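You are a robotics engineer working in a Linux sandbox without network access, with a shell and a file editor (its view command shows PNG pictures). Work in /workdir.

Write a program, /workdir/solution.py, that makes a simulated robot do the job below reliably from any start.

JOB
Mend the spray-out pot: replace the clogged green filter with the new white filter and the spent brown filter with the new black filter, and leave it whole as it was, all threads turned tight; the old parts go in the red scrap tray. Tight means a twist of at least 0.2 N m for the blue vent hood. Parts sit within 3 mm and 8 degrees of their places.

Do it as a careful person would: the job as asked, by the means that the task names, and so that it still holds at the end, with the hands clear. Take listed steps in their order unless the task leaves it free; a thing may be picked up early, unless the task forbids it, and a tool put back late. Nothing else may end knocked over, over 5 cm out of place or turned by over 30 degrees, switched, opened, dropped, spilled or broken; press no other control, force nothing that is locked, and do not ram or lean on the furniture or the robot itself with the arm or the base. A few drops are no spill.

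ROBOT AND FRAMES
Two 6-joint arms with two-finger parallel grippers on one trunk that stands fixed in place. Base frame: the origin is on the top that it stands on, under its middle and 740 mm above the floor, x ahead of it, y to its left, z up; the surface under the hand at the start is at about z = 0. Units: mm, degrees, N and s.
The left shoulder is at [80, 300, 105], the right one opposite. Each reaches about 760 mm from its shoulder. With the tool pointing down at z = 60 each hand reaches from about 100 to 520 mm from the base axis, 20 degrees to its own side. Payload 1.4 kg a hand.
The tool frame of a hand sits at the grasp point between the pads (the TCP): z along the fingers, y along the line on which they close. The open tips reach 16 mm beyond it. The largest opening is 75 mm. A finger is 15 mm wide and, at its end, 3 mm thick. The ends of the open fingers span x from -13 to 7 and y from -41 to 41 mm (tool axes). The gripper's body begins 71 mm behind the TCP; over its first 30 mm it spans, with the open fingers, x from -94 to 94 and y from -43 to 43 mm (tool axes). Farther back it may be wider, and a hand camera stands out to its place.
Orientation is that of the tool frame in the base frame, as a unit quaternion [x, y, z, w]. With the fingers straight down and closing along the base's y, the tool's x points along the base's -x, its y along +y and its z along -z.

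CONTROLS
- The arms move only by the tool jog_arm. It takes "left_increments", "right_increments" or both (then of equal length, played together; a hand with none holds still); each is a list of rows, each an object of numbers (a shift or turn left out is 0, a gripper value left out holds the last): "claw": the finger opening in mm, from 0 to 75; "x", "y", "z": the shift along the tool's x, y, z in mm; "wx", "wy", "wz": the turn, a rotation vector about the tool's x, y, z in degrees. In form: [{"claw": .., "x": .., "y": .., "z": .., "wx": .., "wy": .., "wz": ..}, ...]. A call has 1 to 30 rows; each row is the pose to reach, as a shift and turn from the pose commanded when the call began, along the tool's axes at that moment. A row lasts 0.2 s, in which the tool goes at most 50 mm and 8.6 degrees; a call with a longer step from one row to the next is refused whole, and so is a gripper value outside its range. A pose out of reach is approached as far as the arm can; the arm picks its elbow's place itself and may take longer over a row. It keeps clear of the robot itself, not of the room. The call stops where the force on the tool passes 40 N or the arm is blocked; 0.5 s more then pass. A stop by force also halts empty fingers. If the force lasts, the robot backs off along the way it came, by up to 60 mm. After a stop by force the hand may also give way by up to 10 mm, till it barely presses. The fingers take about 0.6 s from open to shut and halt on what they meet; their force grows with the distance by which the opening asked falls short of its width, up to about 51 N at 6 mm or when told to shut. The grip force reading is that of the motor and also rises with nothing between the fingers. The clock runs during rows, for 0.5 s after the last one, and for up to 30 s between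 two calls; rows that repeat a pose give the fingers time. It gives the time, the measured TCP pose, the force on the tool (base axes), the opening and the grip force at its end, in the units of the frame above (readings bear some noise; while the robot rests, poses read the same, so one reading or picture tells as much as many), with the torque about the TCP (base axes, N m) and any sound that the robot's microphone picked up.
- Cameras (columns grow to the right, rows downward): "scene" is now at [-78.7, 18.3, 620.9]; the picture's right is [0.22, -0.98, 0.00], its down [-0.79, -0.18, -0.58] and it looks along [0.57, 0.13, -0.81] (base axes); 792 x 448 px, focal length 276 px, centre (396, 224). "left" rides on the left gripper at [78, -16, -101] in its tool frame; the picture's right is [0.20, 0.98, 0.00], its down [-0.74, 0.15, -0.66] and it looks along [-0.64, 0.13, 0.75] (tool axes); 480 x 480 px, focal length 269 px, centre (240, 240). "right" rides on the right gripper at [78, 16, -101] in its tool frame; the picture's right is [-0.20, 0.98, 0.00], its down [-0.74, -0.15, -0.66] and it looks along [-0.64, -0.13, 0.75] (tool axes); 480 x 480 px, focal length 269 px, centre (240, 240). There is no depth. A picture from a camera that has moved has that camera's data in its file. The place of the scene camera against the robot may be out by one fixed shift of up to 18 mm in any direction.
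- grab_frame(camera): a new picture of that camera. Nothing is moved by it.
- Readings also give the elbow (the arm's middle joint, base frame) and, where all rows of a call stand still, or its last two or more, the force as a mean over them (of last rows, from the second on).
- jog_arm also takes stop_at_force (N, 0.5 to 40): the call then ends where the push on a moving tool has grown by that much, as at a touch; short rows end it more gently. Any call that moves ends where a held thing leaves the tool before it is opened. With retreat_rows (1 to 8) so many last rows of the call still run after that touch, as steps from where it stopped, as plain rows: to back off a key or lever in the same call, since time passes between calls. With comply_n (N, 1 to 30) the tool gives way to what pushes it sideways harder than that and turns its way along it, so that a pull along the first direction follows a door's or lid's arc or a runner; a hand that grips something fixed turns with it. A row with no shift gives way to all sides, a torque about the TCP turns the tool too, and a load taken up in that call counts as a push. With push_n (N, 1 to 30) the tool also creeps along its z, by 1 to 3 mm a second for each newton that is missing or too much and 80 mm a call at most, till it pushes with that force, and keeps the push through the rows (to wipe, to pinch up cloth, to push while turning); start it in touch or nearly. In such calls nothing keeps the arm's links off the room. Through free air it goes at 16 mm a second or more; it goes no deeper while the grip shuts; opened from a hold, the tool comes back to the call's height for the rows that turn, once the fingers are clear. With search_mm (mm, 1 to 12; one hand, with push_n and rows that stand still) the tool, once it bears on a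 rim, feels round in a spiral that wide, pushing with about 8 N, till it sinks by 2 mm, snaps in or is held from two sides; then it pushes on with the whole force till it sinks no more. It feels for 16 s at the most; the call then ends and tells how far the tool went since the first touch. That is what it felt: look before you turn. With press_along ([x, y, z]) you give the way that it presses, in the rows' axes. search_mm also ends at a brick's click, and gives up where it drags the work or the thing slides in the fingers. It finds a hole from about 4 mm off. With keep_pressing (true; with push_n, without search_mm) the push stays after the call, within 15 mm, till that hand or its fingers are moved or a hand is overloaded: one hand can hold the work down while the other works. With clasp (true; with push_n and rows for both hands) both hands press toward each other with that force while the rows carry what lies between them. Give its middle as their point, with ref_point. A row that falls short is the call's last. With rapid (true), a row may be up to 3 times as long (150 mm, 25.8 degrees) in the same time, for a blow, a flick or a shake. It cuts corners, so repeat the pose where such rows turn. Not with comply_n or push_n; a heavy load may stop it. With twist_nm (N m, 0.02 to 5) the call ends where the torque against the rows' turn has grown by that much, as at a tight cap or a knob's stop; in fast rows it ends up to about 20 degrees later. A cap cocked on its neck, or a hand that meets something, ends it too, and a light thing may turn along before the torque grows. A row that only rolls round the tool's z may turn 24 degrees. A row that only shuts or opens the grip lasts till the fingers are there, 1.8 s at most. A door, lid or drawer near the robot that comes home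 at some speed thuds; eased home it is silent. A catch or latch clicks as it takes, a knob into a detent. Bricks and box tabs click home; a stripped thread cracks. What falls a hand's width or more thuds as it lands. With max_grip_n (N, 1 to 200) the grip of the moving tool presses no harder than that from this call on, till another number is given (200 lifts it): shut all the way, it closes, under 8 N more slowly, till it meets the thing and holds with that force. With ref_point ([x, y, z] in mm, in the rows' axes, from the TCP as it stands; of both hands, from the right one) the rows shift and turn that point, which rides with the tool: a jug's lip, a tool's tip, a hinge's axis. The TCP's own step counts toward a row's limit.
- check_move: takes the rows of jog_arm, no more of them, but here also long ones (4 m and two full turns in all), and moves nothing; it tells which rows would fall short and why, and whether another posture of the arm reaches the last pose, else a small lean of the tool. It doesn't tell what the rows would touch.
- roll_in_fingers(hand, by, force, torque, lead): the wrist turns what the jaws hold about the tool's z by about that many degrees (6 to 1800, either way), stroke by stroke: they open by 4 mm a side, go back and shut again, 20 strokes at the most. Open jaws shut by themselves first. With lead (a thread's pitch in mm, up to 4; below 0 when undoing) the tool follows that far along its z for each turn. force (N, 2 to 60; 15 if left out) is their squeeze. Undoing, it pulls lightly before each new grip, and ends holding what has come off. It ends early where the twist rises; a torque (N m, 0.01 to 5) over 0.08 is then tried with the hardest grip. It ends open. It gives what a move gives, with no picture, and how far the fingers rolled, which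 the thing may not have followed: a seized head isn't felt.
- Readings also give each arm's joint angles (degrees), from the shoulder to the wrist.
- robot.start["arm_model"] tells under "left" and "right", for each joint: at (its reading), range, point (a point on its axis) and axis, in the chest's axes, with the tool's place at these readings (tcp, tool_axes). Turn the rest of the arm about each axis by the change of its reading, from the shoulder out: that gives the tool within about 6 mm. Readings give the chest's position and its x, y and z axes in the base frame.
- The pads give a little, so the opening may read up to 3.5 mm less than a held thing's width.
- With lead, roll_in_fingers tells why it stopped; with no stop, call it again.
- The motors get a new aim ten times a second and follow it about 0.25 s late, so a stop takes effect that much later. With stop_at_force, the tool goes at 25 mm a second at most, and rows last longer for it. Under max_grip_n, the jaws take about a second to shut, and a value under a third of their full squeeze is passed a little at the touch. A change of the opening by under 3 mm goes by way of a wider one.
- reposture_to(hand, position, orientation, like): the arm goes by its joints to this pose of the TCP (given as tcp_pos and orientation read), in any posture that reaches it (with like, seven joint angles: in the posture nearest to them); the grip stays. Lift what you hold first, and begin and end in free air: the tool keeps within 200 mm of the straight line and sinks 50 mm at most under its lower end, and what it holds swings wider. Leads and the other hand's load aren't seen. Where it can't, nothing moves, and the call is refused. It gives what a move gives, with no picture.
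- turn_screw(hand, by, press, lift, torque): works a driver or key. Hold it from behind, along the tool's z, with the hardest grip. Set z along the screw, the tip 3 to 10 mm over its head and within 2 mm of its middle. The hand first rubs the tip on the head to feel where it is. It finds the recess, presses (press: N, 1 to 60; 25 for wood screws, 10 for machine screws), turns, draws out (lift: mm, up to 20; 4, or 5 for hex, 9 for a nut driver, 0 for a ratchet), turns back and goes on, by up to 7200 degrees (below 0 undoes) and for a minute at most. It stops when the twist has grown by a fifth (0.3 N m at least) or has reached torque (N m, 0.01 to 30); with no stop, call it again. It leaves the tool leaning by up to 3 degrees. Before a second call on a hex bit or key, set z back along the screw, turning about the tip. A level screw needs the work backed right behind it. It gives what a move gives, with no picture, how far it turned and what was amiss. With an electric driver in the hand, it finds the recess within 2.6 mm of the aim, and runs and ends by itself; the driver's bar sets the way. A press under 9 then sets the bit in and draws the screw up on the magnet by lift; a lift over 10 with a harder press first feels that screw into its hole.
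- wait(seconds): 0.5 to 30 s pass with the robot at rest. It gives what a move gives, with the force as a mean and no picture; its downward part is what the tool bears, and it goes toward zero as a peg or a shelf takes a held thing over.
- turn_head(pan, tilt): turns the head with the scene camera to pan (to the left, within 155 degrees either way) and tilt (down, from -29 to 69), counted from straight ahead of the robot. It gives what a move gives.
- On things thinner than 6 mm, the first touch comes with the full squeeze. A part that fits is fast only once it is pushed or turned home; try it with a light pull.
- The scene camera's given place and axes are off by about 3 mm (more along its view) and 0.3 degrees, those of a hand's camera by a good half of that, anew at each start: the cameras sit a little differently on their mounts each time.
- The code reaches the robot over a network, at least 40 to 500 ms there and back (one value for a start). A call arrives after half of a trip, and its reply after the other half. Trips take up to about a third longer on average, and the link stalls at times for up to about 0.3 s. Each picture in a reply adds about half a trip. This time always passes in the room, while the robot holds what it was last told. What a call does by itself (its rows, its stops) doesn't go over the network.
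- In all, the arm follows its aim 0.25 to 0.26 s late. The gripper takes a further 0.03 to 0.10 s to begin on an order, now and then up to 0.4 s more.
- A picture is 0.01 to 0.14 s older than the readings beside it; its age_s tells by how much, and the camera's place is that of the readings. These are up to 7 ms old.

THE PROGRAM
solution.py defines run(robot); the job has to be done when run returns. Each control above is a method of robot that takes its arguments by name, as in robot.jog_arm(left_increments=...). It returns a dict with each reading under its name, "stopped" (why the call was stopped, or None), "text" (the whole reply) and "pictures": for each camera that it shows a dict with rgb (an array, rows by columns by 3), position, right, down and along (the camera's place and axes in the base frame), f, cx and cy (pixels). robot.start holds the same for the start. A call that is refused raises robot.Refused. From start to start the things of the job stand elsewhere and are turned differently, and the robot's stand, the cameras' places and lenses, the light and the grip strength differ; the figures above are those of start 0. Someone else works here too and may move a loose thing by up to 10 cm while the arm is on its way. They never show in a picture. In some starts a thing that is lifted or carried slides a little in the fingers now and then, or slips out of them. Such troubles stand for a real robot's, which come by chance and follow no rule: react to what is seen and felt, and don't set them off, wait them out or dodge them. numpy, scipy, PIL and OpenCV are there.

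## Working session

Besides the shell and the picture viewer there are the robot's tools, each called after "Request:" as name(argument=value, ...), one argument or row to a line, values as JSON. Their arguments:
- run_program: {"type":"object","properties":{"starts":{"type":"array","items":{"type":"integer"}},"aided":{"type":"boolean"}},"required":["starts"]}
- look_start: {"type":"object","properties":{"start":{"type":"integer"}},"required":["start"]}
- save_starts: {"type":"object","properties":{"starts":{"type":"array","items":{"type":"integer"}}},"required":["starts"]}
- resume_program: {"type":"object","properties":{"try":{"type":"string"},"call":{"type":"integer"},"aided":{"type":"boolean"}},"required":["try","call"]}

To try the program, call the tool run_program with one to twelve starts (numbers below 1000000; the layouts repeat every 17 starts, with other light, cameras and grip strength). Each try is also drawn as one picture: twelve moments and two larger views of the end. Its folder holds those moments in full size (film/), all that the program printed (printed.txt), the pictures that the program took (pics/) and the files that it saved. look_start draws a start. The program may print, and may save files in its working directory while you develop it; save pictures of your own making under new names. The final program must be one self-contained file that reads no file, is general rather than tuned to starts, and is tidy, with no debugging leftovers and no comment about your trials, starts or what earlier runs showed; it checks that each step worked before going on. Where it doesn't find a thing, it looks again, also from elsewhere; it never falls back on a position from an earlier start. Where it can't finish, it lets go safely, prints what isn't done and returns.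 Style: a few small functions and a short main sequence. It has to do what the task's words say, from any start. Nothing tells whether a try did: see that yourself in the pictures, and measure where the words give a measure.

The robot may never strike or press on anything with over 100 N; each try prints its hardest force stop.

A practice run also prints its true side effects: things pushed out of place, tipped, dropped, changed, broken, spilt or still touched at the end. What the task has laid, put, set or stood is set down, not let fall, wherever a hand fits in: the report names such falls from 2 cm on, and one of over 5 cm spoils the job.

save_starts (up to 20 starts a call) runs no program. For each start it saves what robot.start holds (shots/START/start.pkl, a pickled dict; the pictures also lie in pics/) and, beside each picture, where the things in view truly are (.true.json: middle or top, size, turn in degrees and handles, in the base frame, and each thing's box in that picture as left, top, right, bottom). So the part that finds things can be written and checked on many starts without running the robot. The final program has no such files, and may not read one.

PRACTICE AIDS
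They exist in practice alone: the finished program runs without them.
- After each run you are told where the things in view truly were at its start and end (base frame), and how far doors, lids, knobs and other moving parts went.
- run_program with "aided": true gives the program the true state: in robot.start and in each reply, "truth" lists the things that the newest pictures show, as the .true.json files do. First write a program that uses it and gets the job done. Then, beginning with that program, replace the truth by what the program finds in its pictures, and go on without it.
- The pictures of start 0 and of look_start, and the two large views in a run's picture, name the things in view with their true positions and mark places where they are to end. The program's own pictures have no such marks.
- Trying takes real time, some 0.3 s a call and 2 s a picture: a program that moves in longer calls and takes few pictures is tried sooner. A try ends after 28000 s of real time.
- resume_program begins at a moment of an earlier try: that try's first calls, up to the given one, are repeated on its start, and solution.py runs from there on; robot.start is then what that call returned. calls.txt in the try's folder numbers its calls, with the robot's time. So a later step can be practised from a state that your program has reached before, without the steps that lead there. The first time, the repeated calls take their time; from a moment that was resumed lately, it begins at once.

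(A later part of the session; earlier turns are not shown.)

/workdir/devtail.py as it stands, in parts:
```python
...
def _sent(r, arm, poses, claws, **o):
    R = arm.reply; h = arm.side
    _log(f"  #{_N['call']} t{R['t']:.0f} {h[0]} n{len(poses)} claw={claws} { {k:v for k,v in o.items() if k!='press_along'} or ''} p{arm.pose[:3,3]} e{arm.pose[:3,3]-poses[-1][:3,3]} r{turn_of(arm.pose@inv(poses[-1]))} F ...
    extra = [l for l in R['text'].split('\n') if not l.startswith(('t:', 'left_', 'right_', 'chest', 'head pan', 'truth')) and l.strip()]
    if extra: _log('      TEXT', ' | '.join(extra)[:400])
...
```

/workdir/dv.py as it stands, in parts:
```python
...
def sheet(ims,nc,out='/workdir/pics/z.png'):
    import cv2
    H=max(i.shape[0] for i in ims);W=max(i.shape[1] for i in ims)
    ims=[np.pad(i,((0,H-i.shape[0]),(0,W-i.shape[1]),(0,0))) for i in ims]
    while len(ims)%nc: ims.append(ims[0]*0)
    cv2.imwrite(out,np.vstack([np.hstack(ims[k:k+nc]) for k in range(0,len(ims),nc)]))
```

```bash
cd /workdir; cut -c1-210 runs/010_start0/log.txt | head -190
```

```text
== survey [] #0 real 0s cpu 1s
    v2 #0 leaflet m=0.95 [450.9 -42.2   9.3] t[0. 0.] h5 
    v2 #0 hood m=0.80 [283.5 -43.5 104. ] t[-1.5 -0.8] h1 
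    v2 #0 pot m=0.71 [283.4 -43.3 112.5] t[-0.3 -0.2] h-106 
    v2 #0 scrap tray m=-1.00 [ 305. -250.    0.] t[0. 0.] h72 
    v2 #0 white filter m=0.76 [338.8 384.6   0.2] t[ 0.3 -0.2] h-0  tones [24.  1.  3.]
    v2 #0 black filter m=0.51 [301.2 281.7   4.8] t[-5.9 20.8] h-2  tones [-89.   2.   5.]
  #1 t20 l n5 claw=None  p[279.6 299.8 199. ] e[-0.4 -0.2 -1. ] r[-0.   0.3  0.2] F[0.5, 0.3, 2.1] T[-0.02, 0.03, -0.06] g74.9 
      TEXT left joints allow a turn about the tool's z of: [130.0, -130.0]
  #2 t22 r n10 claw=None  p[ 282.5 -299.3  200.4] e[2.5 0.7 0.4] r[ 0.  -0.3  0. ] F[-1.7, -0.2, -1.6] T[0.05, -0.01, 0.01] g74.9 
      TEXT right joints allow a turn about the tool's z of: [130.0, -130.0]
    v3 #3 leaflet m=-1.00 [450.2 -42.3   9.9] t[0.  0.1] h5 
    v3 #3 hood m=0.83 [280.4 -43.3 107.7] t[-1.7 -0.5] h0 true [283.0, -34.0, 121.0] yaw -112.0 tilt 0
    v3 #3 pot m=0.71 [280.4 -42.9 116.6] t[-0.2 -0.2] h-108 true [298.0, 1.0, 71.0] yaw -112.0 tilt 0
    v3 #3 scrap tray m=-1.00 [ 305. -250.    0.] t[0. 0.] h72 true [307.0, -239.0, 11.0] yaw -105.0 tilt 0
    v3 #3 white filter m=0.79 [340.7 385.9  -2.4] t[ 0.1 -0.2] h-0 true [339.0, 387.0, 8.0] yaw -113.0 tilt 0 tones [-5.  4. -0.]
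    v3 #3 black filter m=0.45 [302.  284.7   5.8] t[ 3.9 19.2] h-2 true [302.0, 286.0, 15.0] yaw -75.0 tilt 21 tones [-86.   2.   4.]
== bring ['hood'] #3 real 41s cpu 24s
== pick_up ['hood', 'free spot'] #4 real 46s cpu 24s
   arm ('right', 20)
  #5 t31 r n10 claw=75  p[275.4 -44.2 213. ] e[-2.7  0.2 -0.5] r[0.3 0.1 0.1] F[-2.7, -2.5, -2.5] T[0.03, 0.01, 0.0] g74.9 
      TEXT right joints allow a turn about the tool's z of: [120.0, -120.0]
    v5 #6 hood m=0.71 [283.6 -29.  101.5] t[1.4 0.3] h48 true [283.0, -34.0, 121.0] yaw -112.0 tilt 0
    v5 #6 pot m=0.60 [283.6 -29.1 109.6] t[ 1.6 -0.1] h-111 true [298.0, 1.0, 71.0] yaw -112.0 tilt 0
   heading 49 rel -1
  #7 t34 r n5 claw=None  p[282.  -34.  161.5] e[ 0.2 -1.7 -0.7] r[-0.9  0.4 -0. ] F[2.5, 3.8, 2.2] T[-0.07, 0.0, -0.03] g74.9 
      TEXT right joints allow a turn about the tool's z of: [120.0, -120.0]
    v6 #8 hood m=0.73 [284.3 -29.4 101.4] t[ 1.7 -0.1] h93 true [283.0, -34.0, 121.0] yaw -112.0 tilt 0
    v6 #8 pot m=0.54 [284.1 -29.5 109.3] t[ 1.8 -0.2] h-111 true [298.0, 1.0, 71.0] yaw -112.0 tilt 0
  #9 t36 r n2 claw=None  p[281.7 -32.9 142. ] e[-0.5  0.   0. ] r[ 0.  -0.1  0. ] F[1.4, 1.9, 1.1] T[0.01, -0.01, 0.01] g74.9 
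      TEXT right joints allow a turn about the tool's z of: [120.0, -120.0]
    v7 #10 hood m=0.72 [284.2 -29.6 101.3] t[ 1.6 -0.2] h138 true [283.0, -34.0, 121.0] yaw -112.0 tilt 0
    v7 #10 pot m=0.48 [284.2 -29.7 109.4] t[ 2.  -0.4] h-110 true [298.0, 1.0, 71.0] yaw -112.0 tilt 0
== unscrew [] #10 real 60s cpu 27s
  #11 t37 r n1 claw=None  p[281.6 -33.  142. ] e[-0.5 -0.   0. ] r[ 0.1 -0.1  0. ] F[2.1, 4.0, 1.2] T[-0.03, 0.02, 0.01] g74.9 
      TEXT right joints allow a turn about the tool's z of: [120.0, -120.0]
    v8 #12 hood m=0.71 [284.2 -29.5 101.3] t[ 1.6 -0.2] h-177 true [283.0, -34.0, 121.0] yaw -112.0 tilt 0
  #13 t40 r n8 claw=None  p[286.2 -33.  142.5] e[1.9 0.7 0.5] r[ 0.5 -0.2 -0.2] F[-0.7, 0.4, 0.8] T[-0.04, -0.03, -0.05] g74.9 
      TEXT right joints allow a turn about the tool's z of: [170.0, -70.0]
    v9 #14 hood m=0.71 [284.8 -27.3 101.1] t[ 2.5 -0.2] h-177 true [283.0, -34.0, 121.0] yaw -112.0 tilt 0
  #15 t44 r n16 claw=None  p[281.1 -28.3 142.3] e[-0.5  1.   0.5] r[0.2 0.1 0.3] F[-0.8, -1.3, -1.3] T[0.03, 0.01, 0.05] g74.9 
      TEXT right joints allow a turn about the tool's z of: [70.0, -170.0]
    v10 #16 hood m=0.74 [281.2 -30.3 100.7] t[0.8 0.4] h-177 true [283.0, -34.0, 121.0] yaw -112.0 tilt 0
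  #17 t45 r n1 claw=None  p[278.2 -31.1 141. ] e[-0.3  0.  -0.5] r[-0.3  0.3  0. ] F[-1.8, -2.6, -2.6] T[0.06, 0.03, 0.03] g74.9 
      TEXT right joints allow a turn about the tool's z of: [70.0, -170.0]
    v11 #18 hood m=0.72 [280.8 -30.2 100.5] t[0.9 0.6] h-177 true [283.0, -34.0, 121.0] yaw -112.0 tilt 0
== grip ['hood'] #18 real 74s cpu 28s
  #19 t47 r n2 claw=0 {'max_grip_n': 35} p[278.2 -30.8 140.7] e[ 0.   0.3 -0.3] r[ 0.  -0.2 -0. ] F[-1.8, -3.5, 0.9] T[0.32, -0.18, 0.03] g57.2 
      TEXT right joints allow a turn about the tool's z of: [70.0, -170.0]
  #20 t50 r n16 claw=None {'push_n': 12} p[283.3 -31.6 140. ] e[-1.4  0.4 -1.5] r[ 0.7  0.1 -1.2] F[-1.5, -4.8, 12.9] T[0.26, 0.23, -0.07] g56.9 
      TEXT right joints allow a turn about the tool's z of: [170.0, -70.0]
  #21 t52 r n2 claw=75  p[283.1 -33.2 134.2] e[-0.2 -1.6 -5.8] r[-0.7  0.3  0.7] F[-0.6, -0.1, 1.5] T[-0.01, 0.09, 0.01] g74.9 
      TEXT right joints allow a turn about the tool's z of: [170.0, -70.0]
  #22 t56 r n16 claw=None  p[279.9 -30.  140.3] e[ 1.6  1.  -1. ] r[ 0.1 -0.5  0.6] F[-2.3, -4.5, -2.7] T[0.04, 0.01, 0.04] g74.9 
      TEXT right joints allow a turn about the tool's z of: [70.0, -170.0]
  #23 t56 r n1 claw=None  p[278.6 -31.4 141.3] e[ 0.3 -0.4  0. ] r[-0.1  0.  -0.1] F[-1.9, -2.8, -2.0] T[0.02, -0.02, 0.01] g74.9 
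      TEXT right joints allow a turn about the tool's z of: [70.0, -170.0]
    v12 #24 hood m=0.69 [282.2 -31.1 101.4] t[1.1 0.5] h-179 true [283.0, -34.0, 122.0] yaw -24.0 tilt 0
== grip ['hood'] #24 real 95s cpu 29s
  #25 t58 r n2 claw=0 {'max_grip_n': 35} p[278.2 -31.3 141.4] e[-0.4  0.1  0.1] r[ 0.  -0.1 -0. ] F[-0.4, -1.5, -0.2] T[0.1, -0.04, 0.03] g56.2 
      TEXT right joints allow a turn about the tool's z of: [70.0, -170.0]
  #26 t62 r n16 claw=None  p[285.4 -34.6 142.3] e[-0.5 -1.6 -0. ] r[-0.2 -0.1 -0.2] F[1.3, 2.0, 5.1] T[-0.06, -0.18, -0.05] g56.2 
      TEXT right joints allow a turn about the tool's z of: [170.0, -70.0]
  #27 t63 r n2 claw=75  p[285.7 -34.4 141.6] e[ 0.3  0.2 -0.7] r[ 0.   0.2 -0. ] F[0.4, 0.8, 1.4] T[-0.05, 0.0, -0.03] g74.9 
      TEXT right joints allow a turn about the tool's z of: [170.0, -70.0]
  #28 t67 r n16 claw=None  p[279.1 -30.5 142.7] e[-0.4  1.6  0.6] r[ 0.4 -0.   0.4] F[-0.7, -1.9, -1.7] T[0.03, -0.02, 0.04] g74.9 
      TEXT right joints allow a turn about the tool's z of: [70.0, -170.0]
  #29 t68 r n1 claw=None  p[279.  -32.2 142.1] e[-0.5 -0.1 -0. ] r[-0.   0.1 -0.3] F[-2.3, -1.1, -1.6] T[0.03, 0.02, 0.05] g74.9 
      TEXT right joints allow a turn about the tool's z of: [70.0, -170.0]
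    v13 #30 hood m=0.67 [281.8 -31.9 102.1] t[1.  0.5] h-179 true [284.0, -35.0, 123.0] yaw 66.0 tilt 0
== grip ['hood'] #30 real 119s cpu 29s
  #31 t70 r n2 claw=0 {'max_grip_n': 35} p[279.7 -32.7 142. ] e[ 0.7 -0.5 -0.1] r[-0.1 -0.  -0. ] F[-0.1, 0.0, -1.0] T[0.05, -0.05, 0.02] g56.9 
      TEXT right joints allow a turn about the tool's z of: [70.0, -170.0]
  #32 t74 r n16 claw=None  p[285.2 -34.2 143.2] e[-0.4 -0.4  0.2] r[-0.4  0.  -0.4] F[-3.8, -3.6, 0.5] T[0.34, -0.09, -0.1] g56.9 
      TEXT right joints allow a turn about the tool's z of: [170.0, -70.0]
  #33 t75 r n2 claw=75  p[286.5 -34.3 143.4] e[ 1.3 -0.1  0.2] r[ 0.1 -0.1  0.3] F[-2.5, -2.6, -1.6] T[-0.02, -0.02, -0.06] g74.9 
      TEXT right joints allow a turn about the tool's z of: [170.0, -70.0]
  #34 t79 r n16 claw=None  p[278.6 -31.4 142.2] e[-0.6  1.5 -0.6] r[ 0.7 -0.   0.2] F[-0.5, -1.1, -0.2] T[0.04, 0.0, 0.03] g74.9 
      TEXT right joints allow a turn about the tool's z of: [70.0, -170.0]
  #35 t79 r n1 claw=None  p[279.2 -33.3 142.3] e[ 0.  -0.4 -0.5] r[-0.3  0.3 -0. ] F[1.2, 1.1, 0.8] T[0.03, 0.02, 0.02] g74.9 
      TEXT right joints allow a turn about the tool's z of: [70.0, -170.0]
    v14 #36 hood m=0.68 [283.  -33.1 102.8] t[0.9 0.4] h-179 true [285.0, -36.0, 124.0] yaw 156.0 tilt 0
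  #37 t80 r n1 claw=None  p[279.5 -34.3 142.7] e[-0.7 -0.4 -0.8] r[-0.   0.2 -0.1] F[1.3, 2.8, 2.1] T[-0.02, 0.05, -0.01] g74.9 
      TEXT right joints allow a turn about the tool's z of: [70.0, -170.0]
    v15 #38 hood m=0.68 [283.7 -33.8 102.9] t[1.  0.3] h-179 true [285.0, -36.0, 124.0] yaw 156.0 tilt 0
  #39 t82 r n1 claw=None  p[280.9 -34.2 143.8] e[-0.   0.6  0.2] r[-0.   0.1 -0.2] F[-1.2, -1.8, -1.6] T[0.04, -0.03, 0.01] g74.9 
      TEXT right joints allow a turn about the tool's z of: [70.0, -170.0]
    v16 #40 hood m=0.68 [283.9 -34.1 102.9] t[0.9 0.3] h-134 true [285.0, -36.0, 124.0] yaw 156.0 tilt 0
== grip ['hood'] #40 real 140s cpu 30s
  #41 t83 r n2 claw=0 {'max_grip_n': 35} p[281.5 -34.3 144.2] e[ 0.6 -0.1  0.4] r[-0.1 -0.4 -0. ] F[-0.5, 0.4, 0.7] T[-0.14, 0.03, 0.03] g56.2 
      TEXT right joints allow a turn about the tool's z of: [70.0, -170.0]
  #42 t87 r n16 claw=None  p[287.  -35.5 145.4] e[-0.5  0.4  1.5] r[0.2 0.1 0.2] F[-4.0, -1.7, 0.5] T[0.3, -0.39, -0.04] g56.2 
      TEXT right joints allow a turn about the tool's z of: [170.0, -70.0]
  #43 t88 r n2 claw=75  p[287.4 -35.4 144.9] e[ 0.4  0.1 -0.5] r[-0.2 -0.   0. ] F[-3.3, -1.0, -1.3] T[0.05, 0.02, -0.01] g74.9 
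      TEXT right joints allow a turn about the tool's z of: [170.0, -70.0]
  #44 t92 r n16 claw=None  p[281.7 -35.2 143.7] e[ 0.6 -0.3  0. ] r[ 0.2 -0.4  0.4] F[0.9, 1.7, 0.9] T[0.0, -0.02, 0.05] g74.9 
      TEXT right joints allow a turn about the tool's z of: [70.0, -170.0]
  #45 t93 r n1 claw=None  p[281.2 -35.3 143.5] e[ 0.1 -0.4 -0.2] r[-0.2  0.  -0. ] F[1.5, 1.9, 1.6] T[-0.05, -0.04, 0.06] g74.9 
      TEXT right joints allow a turn about the tool's z of: [70.0, -170.0]
    v17 #46 hood m=0.69 [282.8 -34.5 103.2] t[0.8 0.5] h-134 true [285.0, -37.0, 124.0] yaw -114.0 tilt 0
== grip ['hood'] #46 real 157s cpu 30s
  #47 t95 r n2 claw=0 {'max_grip_n': 35} p[280.8 -34.7 143.4] e[-0.4  0.6 -0.1] r[ 0.   0.1 -0.1] F[-1.8, -3.1, 0.1] T[0.01, -0.02, 0.02] g56.9 
      TEXT right joints allow a turn about the tool's z of: [70.0, -170.0]
  #48 t98 r n16 claw=None  p[287.  -35.9 144.6] e[0.5 0.4 0.4] r[ 0.1 -0.1 -0.6] F[-3.3, 1.2, 1.8] T[-0.24, -0.34, -0.09] g56.9 
      TEXT right joints allow a turn about the tool's z of: [170.0, -70.0]
  #49 t100 r n2 claw=75  p[287.7 -36.5 144.8] e[ 0.7 -0.6  0.2] r[ 0.  -0.1  0.3] F[-1.6, 1.6, -0.5] T[0.01, 0.0, -0.02] g74.9 
      TEXT right joints allow a turn about the tool's z of: [170.0, -70.0]
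  #50 t103 r n16 claw=None  p[279.5 -36.5 143.1] e[-0.6 -1.2 -0.9] r[0.  0.2 0.6] F[2.3, 3.9, 2.6] T[-0.09, 0.0, 0.04] g74.9 
      TEXT right joints allow a turn about the tool's z of: [70.0, -170.0]
  #51 t104 r n1 claw=None  p[279.8 -34.6 144.4] e[-0.3  0.7  0.4] r[-0.2  0.1 -0.2] F[1.5, 1.9, 0.8] T[-0.01, 0.0, 0.01] g74.9 
      TEXT right joints allow a turn about the tool's z of: [70.0, -170.0]
    v18 #52 hood m=0.69 [283.4 -34.6 104.3] t[1.  0.5] h-134 true [285.0, -38.0, 125.0] yaw -24.0 tilt 0
== grip ['hood'] #52 real 172s cpu 30s
  #53 t107 r n2 claw=0 {'max_grip_n': 35} p[279.8 -35.  144.2] e[ 0.  -0.4 -0.2] r[-0.  0.  0.] F[-0.3, 0.7, -0.1] T[0.11, -0.01, 0.01] g56.2 
      TEXT right joints allow a turn about the tool's z of: [70.0, -170.0]
  #54 t111 r n16 claw=None  p[286.8 -37.4 145.5] e[-0.3 -0.9  0.3] r[-0.4 -0.1 -0.5] F[0.8, 3.4, 3.4] T[-0.3, -0.28, -0.09] g56.2 
      TEXT right joints allow a turn about the tool's z of: [170.0, -70.0]
  #55 t112 r n2 claw=75  p[286.3 -36.6 145.5] e[-0.5  0.8  0. ] r[ 0.1 -0.1  0.1] F[-1.8, -2.5, -1.9] T[0.0, 0.0, 0.01] g74.9 
      TEXT right joints allow a turn about the tool's z of: [170.0, -70.0]
  #56 t116 r n16 claw=None  p[281.4 -34.7 145. ] e[ 0.8  0.8 -0. ] r[0.8 0.2 0.2] F[0.4, -0.6, 0.3] T[0.02, 0.0, 0.02] g74.9 
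      TEXT right joints allow a turn about the tool's z of: [70.0, -170.0]
  #57 t116 r n1 claw=None  p[280.5 -35.6 145.1] e[-0.1 -0.1  0.1] r[-0.4 -0.1  0.2] F[-1.9, -4.8, -1.8] T[0.06, 0.06, 0.03] g74.9 
      TEXT right joints allow a turn about the tool's z of: [70.0, -170.0]
    v19 #58 hood m=0.69 [282.9 -34.4 105. ] t[0.7 0.5] h-89 true [285.0, -38.0, 126.0] yaw 66.0 tilt 0
== grip ['hood'] #58 real 189s cpu 30s
  #59 t118 r n2 claw=0 {'max_grip_n': 35} p[280.5 -35.  144.9] e[ 0.   0.6 -0.2] r[ 0.2 -0.1 -0.1] F[0.8, -0.7, 0.6] T[-0.12, 0.14, -0.02] g56.9 
      TEXT right joints allow a turn about the tool's z of: [70.0, -170.0]
  #60 t122 r n16 claw=None  p[286.7 -36.8 146.3] e[ 0.  -0.7  0.3] r[-0.2 -0.2 -0.4] F[-4.1, 0.0, -3.1] T[-0.3, 0.02, -0.07] g56.9 
      TEXT right joints allow a turn about the tool's z of: [170.0, -70.0]
  #61 t123 r n2 claw=75  p[287.6 -37.1 146.2] e[ 0.9 -0.3 -0.1] r[ 0.1  0.1 -0.2] F[-2.5, -1.6, -2.2] T[0.01, -0.04, -0.01] g74.9 
      TEXT right joints allow a turn about the tool's z of: [170.0, -70.0]
  #62 t127 r n16 claw=None  p[279.8 -35.2 145.8] e[-0.4 -0.   0. ] r[-0.1  0.3  0.8] F[-1.6, -4.4, -1.4] T[0.05, -0.01, 0.02] g74.9 
      TEXT right joints allow a turn about the tool's z of: [70.0, -170.0]
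  #63 t128 r n1 claw=None  p[279.6 -35.5 145.3] e[-0.6 -0.3 -0.5] r[0.1 0.3 0.2] F[0.8, 1.8, 1.4] T[0.01, 0.03, 0.06] g74.9 
      TEXT right joints allow a turn about the tool's z of: [70.0, -170.0]
    v20 #64 hood m=0.67 [283.4 -34.7 105.5] t[0.9 0.4] h-45 true [285.0, -38.0, 127.0] yaw 155.0 tilt 0
== grip ['hood'] #64 real 202s cpu 31s
  #65 t130 r n2 claw=0 {'max_grip_n': 35} p[280.  -35.5 145.2] e[ 0.4  0.  -0.1] r[-0.2 -0.3 -0.4] F[-0.1, 0.1, -0.1] T[-0.03, -0.07, 0.0] g56.2 
      TEXT right joints allow a turn about the tool's z of: [70.0, -170.0]
  #66 t133 r n16 claw=None  p[286.9 -37.7 146.4] e[-0.2 -1.2 -0.1] r[-0.4 -0.3 -0.5] F[-2.6, -2.8, -2.3] T[0.08, -0.1, -0.11] g56.2 
      TEXT right joints allow a turn about the tool's z of: [170.0, -70.0]
  #67 t134 r n2 claw=75  p[287.2 -37.9 146.3] e[ 0.3 -0.2 -0.1] r[ 0.  -0.   0.1] F[0.6, 1.2, 1.5] T[-0.07, -0.01, -0.05] g74.9 
      TEXT right joints allow a turn about the tool's z of: [170.0, -70.0]
  #68 t138 r n16 claw=None  p[280.9 -33.6 147.4] e[0.2 1.9 1.1] r[0.6 0.1 0.4] F[-0.9, -3.8, -2.7] T[0.02, -0.03, 0.05] g74.9 
      TEXT right joints allow a turn about the tool's z of: [70.0, -170.0]
  #69 t139 r n1 claw=None  p[280.2 -35.5 145.6] e[-0.5  0.  -0.7] r[-0.1  0.2  0.1] F[-2.2, -3.9, -2.4] T[0.03, 0.0, 0.05] g74.9 
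      TEXT right joints allow a turn about the tool's z of: [70.0, -170.0]
    v21 #70 hood m=0.69 [283.6 -35.3 106.5] t[0.7 0.4] h0 true [286.0, -39.0, 127.0] yaw -115.0 tilt 0
  #71 t140 r n1 claw=None  p[280.1 -35.8 147.1] e[-0.8  0.2 -0.1] r[0.1 0.1 0.1] F[-2.1, -2.6, -1.8] T[0.04, -0.01, 0.01] g74.9 
      TEXT right joints allow a turn about the tool's z of: [70.0, -170.0]
    v22 #72 hood m=0.69 [283.7 -35.4 106.4] t[0.9 0.5] h0 true [286.0, -39.0, 127.0] yaw -115.0 tilt 0
== grip ['hood'] #72 real 219s cpu 31s
  #73 t142 r n2 claw=0 {'max_grip_n': 35} p[280.5 -35.8 147.6] e[0.4 0.  0.5] r[-0.2 -0.1 -0.4] F[-0.9, -2.1, 0.1] T[-0.04, 0.04, 0.02] g57.2 
      TEXT right joints allow a turn about the tool's z of: [70.0, -170.0]
  #74 t146 r n16 claw=None  p[288.1 -37.7 148.1] e[ 0.7 -0.5  0.7] r[-0.2 -0.2 -0.6] F[-4.0, -2.3, 0.7] T[0.07, -0.05, -0.07] g57.2 
      TEXT right joints allow a turn about the tool's z of: [170.0, -70.0]
  #75 t147 r n2 claw=75  p[287.9 -37.8 147.9] e[-0.2 -0.1 -0.2] r[0.1 0.  0.3] F[0.0, -0.4, 1.2] T[-0.04, 0.02, -0.06] g74.9 
      TEXT right joints allow a turn about the tool's z of: [170.0, -70.0]
  #76 t150 r n16 claw=None  p[280.1 -35.9 146.1] e[-0.9  0.3 -1.1] r[0.  0.1 0.6] F[-2.3, -4.1, -1.8] T[0.03, -0.01, 0.06] g74.9 
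      TEXT right joints allow a turn about the tool's z of: [70.0, -170.0]
  #77 t151 r n1 claw=None  p[281.2 -36.1 147.5] e[0.2 0.1 0.3] r[ 0.3 -0.1 -0.2] F[-1.5, -2.4, -1.7] T[0.02, -0.01, 0.04] g74.9 
      TEXT right joints allow a turn about the tool's z of: [70.0, -170.0]
    v23 #78 hood m=0.70 [285.  -36.1 106.5] t[0.8 0.4] h-0 true [286.0, -38.0, 127.0] yaw -25.0 tilt 0
== grip ['hood'] #78 real 232s cpu 31s
  #79 t153 r n2 claw=0 {'max_grip_n': 35} p[281.2 -36.8 146.9] e[ 0.  -0.7 -0.6] r[-0.2  0.1 -0.2] F[0.5, 1.8, 1.1] T[-0.04, -0.02, 0.02] g56.5 
      TEXT right joints allow a turn about the tool's z of: [70.0, -170.0]
  #80 t156 r n8 claw=None  p[284.9 -38.7 147.4] e[-1.  -0.  -0.3] r[-0.2  0.3 -0.3] F[0.8, 2.1, 2.9] T[-0.02, 0.0, -0.06] g56.2 
      TEXT right joints allow a turn about the tool's z of: [120.0, -120.0]
    held hood at [-0. -0. -0.] lean 20.0 side -0.0
  #81 t158 r n10 claw=None  p[285.6 -38.  202.5] e[0.7 0.7 0.1] r[ 0.3 -0.2  0.2] F[-2.6, -3.5, -3.0] T[0.1, 0.01, 0.01] g56.2 
      TEXT right joints allow a turn about the tool's z of: [120.0, -120.0]
== put_down ['free spot'] #81 real 241s cpu 31s
  #82 t161 r n9 claw=None  p[110.3 -79.6 106.6] e[ 1.  -1.7  0.9] r[-0.5  0.1  0. ] F[0.9, -2.8, -1.9] T[0.01, -0.01, -0.01] g56.2 
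      TEXT right joints allow a turn about the tool's z of: [130.0, -130.0]
    v24 #83 held hood m=0.68 [110.6 -76.2  66.4] t[-0.8  0.3] h73 true [114.0, -82.0, 85.0] yaw 48.0 tilt 3
    held hood at [-1.   0.4 -0.2] lean 20.3 side -0.1
   heading 77 rel 0
  #84 t163 r n4 claw=None  p[108.9 -79.3  70.4] e[-0.6 -0.3  0.2] r[ 0.  -0.   0.2] F[0.3, 1.8, 1.2] T[-0.06, 0.05, 0.0] g56.2 
      TEXT right joints allow a turn about the tool's z of: [130.0, -130.0]
== lower [] #84 real 248s cpu 32s
  #85 t165 r n16 claw=None {'stop_at_force': 6} p[108.4 -78.8  45.4] e[-0.5  0.5 20.2] r[ 0.2 -0.   0. ] F[-0.2, -2.4, 2.0] T[0.04, 0.08, 0.0] g56.2 stopped in row 11 (right hand): the force on the tool changed
      TEXT right joints allow a turn about the tool's z of: [130.0, -130.0] | stopped in row 11 (right hand): the force on the tool changed by as much as was asked; the commanded pose now lies on the row's line
  #86 t166 r n7 claw=None {'stop_at_force': 6} p[108.5 -78.8  45.4] e[ 0.1  0.  20.2] r[0.1 0.1 0. ] F[-0.9, -0.6, 1.1] T[0.02, 0.02, 0.0] g56.2 stopped in row 2 (right hand): the force on the tool changed by a
      TEXT right joints allow a turn about the tool's z of: [130.0, -130.0] | stopped in row 2 (right hand): the force on the tool changed by as much as was asked; the commanded pose now lies on the row's line,
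  #87 t168 r n2 claw=75  p[109.2 -79.   45.3] e[ 0.7 -0.2 -0.1] r[-0.1 -0.  -0.3] F[-1.6, -2.1, -0.4] T[-0.01, -0.02, -0.03] g74.9 
      TEXT right joints allow a turn about the tool's z of: [130.0, -120.0]
  #88 t169 r n5 claw=None  p[109.2 -78.5  99.3] e[ 0.   0.5 -1. ] r[-0.  -0.   0.2] F[0.1, -1.3, -1.6] T[0.01, -0.02, 0.0] g74.9 
      TEXT right joints allow a turn about the tool's z of: [130.0, -130.0]
    v25 #89 hood m=0.75 [108.9 -72.9   4.4] t[1.9 0.9] h74 true [114.0, -82.0, 23.0] yaw 48.0 tilt 0
== bring ['brown filter', 'scrap tray'] #89 real 255s cpu 32s
```

```bash
cd /workdir; sed -i "s/'head pan', 'truth'))/'head pan', 'truth', 'left joints', 'right joints', 'stopped in'))/" devtail.py; sed -n '190,$p' runs/010_start0/log.txt | grep -v TEXT | grep -v '^  #' | cut -c1-170 | head -70
```

```text
== bring ['brown filter', 'scrap tray'] #89 real 255s cpu 32s
== pick_up ['brown filter', 'scrap tray'] #89 real 255s cpu 32s
   arm ('right', 20)
    v26 #91 pot m=0.58 [288.3 -33.2 108.4] t[1.3 0.1] h-100 true [297.0, -3.0, 71.0] yaw -107.0 tilt 0
   heading 50 rel 0
    v27 #93 pot m=0.53 [288.1 -34.1 109.6] t[ 1.4 -0.2] h-101 true [297.0, -3.0, 71.0] yaw -107.0 tilt 0
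    v28 #95 pot m=0.50 [287.5 -34.  109.6] t[ 1.4 -0.3] h-101 true [297.0, -3.0, 71.0] yaw -107.0 tilt 0
== grip ['brown filter'] #95 real 263s cpu 34s
    held brown filter at [0. 0. 0.] lean 20.0 side 0.0
== put_down ['scrap tray'] #97 real 268s cpu 34s
    v29 #99 held brown filter m=0.49 [ 292.7 -285.4   68.1] t[ 0.9 -1.6] h34 true [289.0, -288.0, 75.0] yaw -124.0 tilt 2 tones [-203.   56.  -69.]
    held brown filter at [ 0.7 -0.4  1.6] lean 17.9 side 0.1
    v29 #99 scrap tray m=-1.00 [ 307.5 -235.     0. ] t[0. 0.] h78 true [307.0, -239.0, 11.0] yaw -105.0 tilt 0
   heading 34 rel 31
== lower [] #100 real 282s cpu 38s
    v30 #105 brown filter m=0.65 [ 302.3 -268.4    3.5] t[ 0.6 -2.7] h34 true [297.0, -271.0, 12.0] yaw -124.0 tilt 0 tones [-126.   47.  -64.]
    v30 #105 scrap tray m=-1.00 [ 305. -235.    0.] t[0. 0.] h72 true [307.0, -239.0, 11.0] yaw -105.0 tilt 0
== bring ['green filter', 'scrap tray'] #105 real 294s cpu 42s
== pick_up ['green filter', 'scrap tray'] #105 real 294s cpu 42s
   arm ('right', 20)
    v31 #107 pot m=0.54 [288.1 -33.6 107.8] t[1.3 0. ] h-103 true [297.0, -3.0, 71.0] yaw -107.0 tilt 0
   heading 49 rel 0
    v32 #109 pot m=0.54 [287.1 -33.3 108.2] t[ 1.6 -0.3] h-102 true [297.0, -3.0, 71.0] yaw -107.0 tilt 0
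    v33 #111 pot m=0.50 [286.3 -33.5 108.8] t[ 1.7 -0.4] h-103 true [297.0, -3.0, 71.0] yaw -107.0 tilt 0
== grip ['green filter'] #111 real 306s cpu 44s
    held green filter at [-0. -0.  0.] lean 20.0 side -0.0
== put_down ['scrap tray'] #113 real 312s cpu 44s
    v34 #115 held green filter m=0.44 [ 318.2 -199.8   65.5] t[ 3.8 -1. ] h36 true [312.0, -207.0, 76.0] yaw -125.0 tilt 2 tones [-178.   -2. -112.]
    held green filter at [-2.2 -0.1  4.4] lean 16.6 side -2.9
    v34 #115 scrap tray m=-1.00 [ 260. -215.    0.] t[0. 0.] h42 true [307.0, -239.0, 11.0] yaw -105.0 tilt 0
    v35 #117 held green filter m=0.47 [ 233.6 -239.2   70.4] t[-1.8  1.9] h-10 true [231.0, -240.0, 80.0] yaw -171.0 tilt 4 tones [-154.   -6.  -95.]
    held green filter at [-0.6 -1.   2.3] lean 18.5 side 0.1
    v35 #117 scrap tray m=-1.00 [ 300. -230.    0.] t[0. 0.] h78 true [307.0, -239.0, 11.0] yaw -105.0 tilt 0
    v36 #119 held green filter m=0.53 [ 292.3 -267.8   64.5] t[3.1 1.1] h-51 true [291.0, -263.0, 78.0] yaw 149.0 tilt 1 tones [-138.   -7.  -89.]
    held green filter at [-2.3 -1.5  6.6] lean 21.5 side -1.5
    v36 #119 scrap tray m=-1.00 [ 305.  -237.5    0. ] t[0. 0.] h78 true [307.0, -239.0, 11.0] yaw -105.0 tilt 0
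    v37 #121 held green filter m=0.47 [ 311.4 -202.7   69.4] t[2.  0.5] h20 true [304.0, -207.0, 82.0] yaw -141.0 tilt 2 tones [-195.   -2. -107.]
    held green filter at [-1.8 -0.6  6.1] lean 21.6 side -3.8
    v37 #121 scrap tray m=-1.00 [ 247.5 -215.     0. ] t[0. 0.] h60 true [307.0, -239.0, 11.0] yaw -105.0 tilt 0
!!! the right hand cannot get at the scrap tray
== free_hands [] #121 real 360s cpu 63s
== put_down ['free spot'] #122 real 364s cpu 63s
    v39 #124 held green filter m=0.51 [108.5   5.   69. ] t[ 1.8 -5.9] h82 true [107.0, -5.0, 75.0] yaw -80.0 tilt 5 tones [-212.    3. -100.]
    held green filter at [-0.3 -1.6  3.5] lean 19.1 side 1.9
   heading 81 rel -1
== lower [] #125 real 371s cpu 64s
    v40 #130 green filter m=0.55 [109.5   5.9   4.3] t[ 3.2 -0. ] h80 true [114.0, -5.0, 8.0] yaw -80.0 tilt 0 tones [-146.   -3. -110.]
== bring ['green filter', 'scrap tray'] #130 real 378s cpu 64s
== pick_up ['green filter', 'scrap tray'] #130 real 378s cpu 64s
   arm ('right', 20)
    v41 #132 green filter m=0.59 [110.2   4.4   4.8] t[ 2.2 -0.6] h80 true [114.0, -5.0, 8.0] yaw -80.0 tilt 0 tones [-142.   -3. -108.]
   heading 66 rel -15
    v42 #134 green filter m=0.46 [109.7   3.3   5.1] t[ 2.3 -0. ] h80 true [114.0, -5.0, 8.0] yaw -80.0 tilt 0 tones [-158.   -4. -106.]
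    v43 #136 green filter m=0.44 [239.8 241.    6.4] t[-9.3  2.6] h-0 true [114.0, -5.0, 8.0] yaw -80.0 tilt 0 tones [ 29.  11. -23.]
!!! the green filter is not where it was
== free_hands [] #136 real 389s cpu 67s
== bring ['green filter', 'scrap tray'] #138 real 392s cpu 67s
== pick_up ['green filter', 'scrap tray'] #138 real 392s cpu 67s
   arm ('left', 32)
    v44 #141 NO green filter m=0.12 None true [114.0, -5.0, 8.0] yaw -80.0 tilt 0
    v45 #142 green filter m=0.45 [107.8 -13.3   4.2] t[ 6.2 11.5] h1 true [114.0, -5.0, 8.0] yaw -80.0 tilt 0 tones [-36.  -9. -72.]
    v46 #144 green filter m=0.65 [108.5 -23.2   8.6] t[-3.3  0.1] h0 true [114.0, -5.0, 8.0] yaw -80.0 tilt 0 tones [-116.   -4. -104.]
   heading -81 rel -1
    v47 #146 green filter m=0.43 [107.1 -22.7  11.6] t[-3.7 -0.7] h0 true [114.0, -5.0, 8.0] yaw -80.0 tilt 0 tones [-135.   -2. -107.]
    v48 #148 green filter m=0.41 [106.3 -23.7  11.2] t[-3.6 -0.4] h0 true [114.0, -5.0, 8.0] yaw -80.0 tilt 0 tones [-155.   -1. -101.]
== grip ['green filter'] #148 real 416s cpu 74s
    held green filter at [-0. -0. -0.] lean 32.0 side 0.0
== put_down ['scrap tray'] #150 real 421s cpu 74s
    v49 #152 held green filter m=0.38 [ 229.6 -248.    72. ] t[-0.4 -4.2] h-73 true [227.0, -230.0, 69.0] yaw -71.0 tilt 3 tones [-160.    1. -102.]
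    held green filter at [-2.1  3.   5.1] lean 31.5 side -3.9
```

```bash
cd /workdir; cat > ovs.py <<'E'
import sys,cv2,numpy as np
from dv import sheet
# ovs.py run ncols scale crop(480 units) idx...
run,nc,sc=sys.argv[1],int(sys.argv[2]),float(sys.argv[3]); c=[2*int(x) for x in sys.argv[4].split(',')]
import glob
run=glob.glob(f'/workdir/runs/{run}*')[0]; ims=[]
for i in map(int,sys.argv[5:]):
    im=cv2.imread(f'{run}/ov/{i:03d}.jpg'); head=im[:20,:500].copy()
    if im.shape[1]>1000: im=im[:,312:1272]
    im=cv2.resize(im[c[1]:c[3],c[0]:c[2]],None,fx=sc/2,fy=sc/2,interpolation=cv2.INTER_AREA if sc<2 else cv2.INTER_CUBIC)
    w=min(im.shape[1],300); im[:20,:w]=head[:,:w]; ims.append(im)
sheet(ims,nc)
E
python ovs.py 010 4 1 0,0,480,420 29 34 35 36 37 42 43 49
```

```text
(no output)
```

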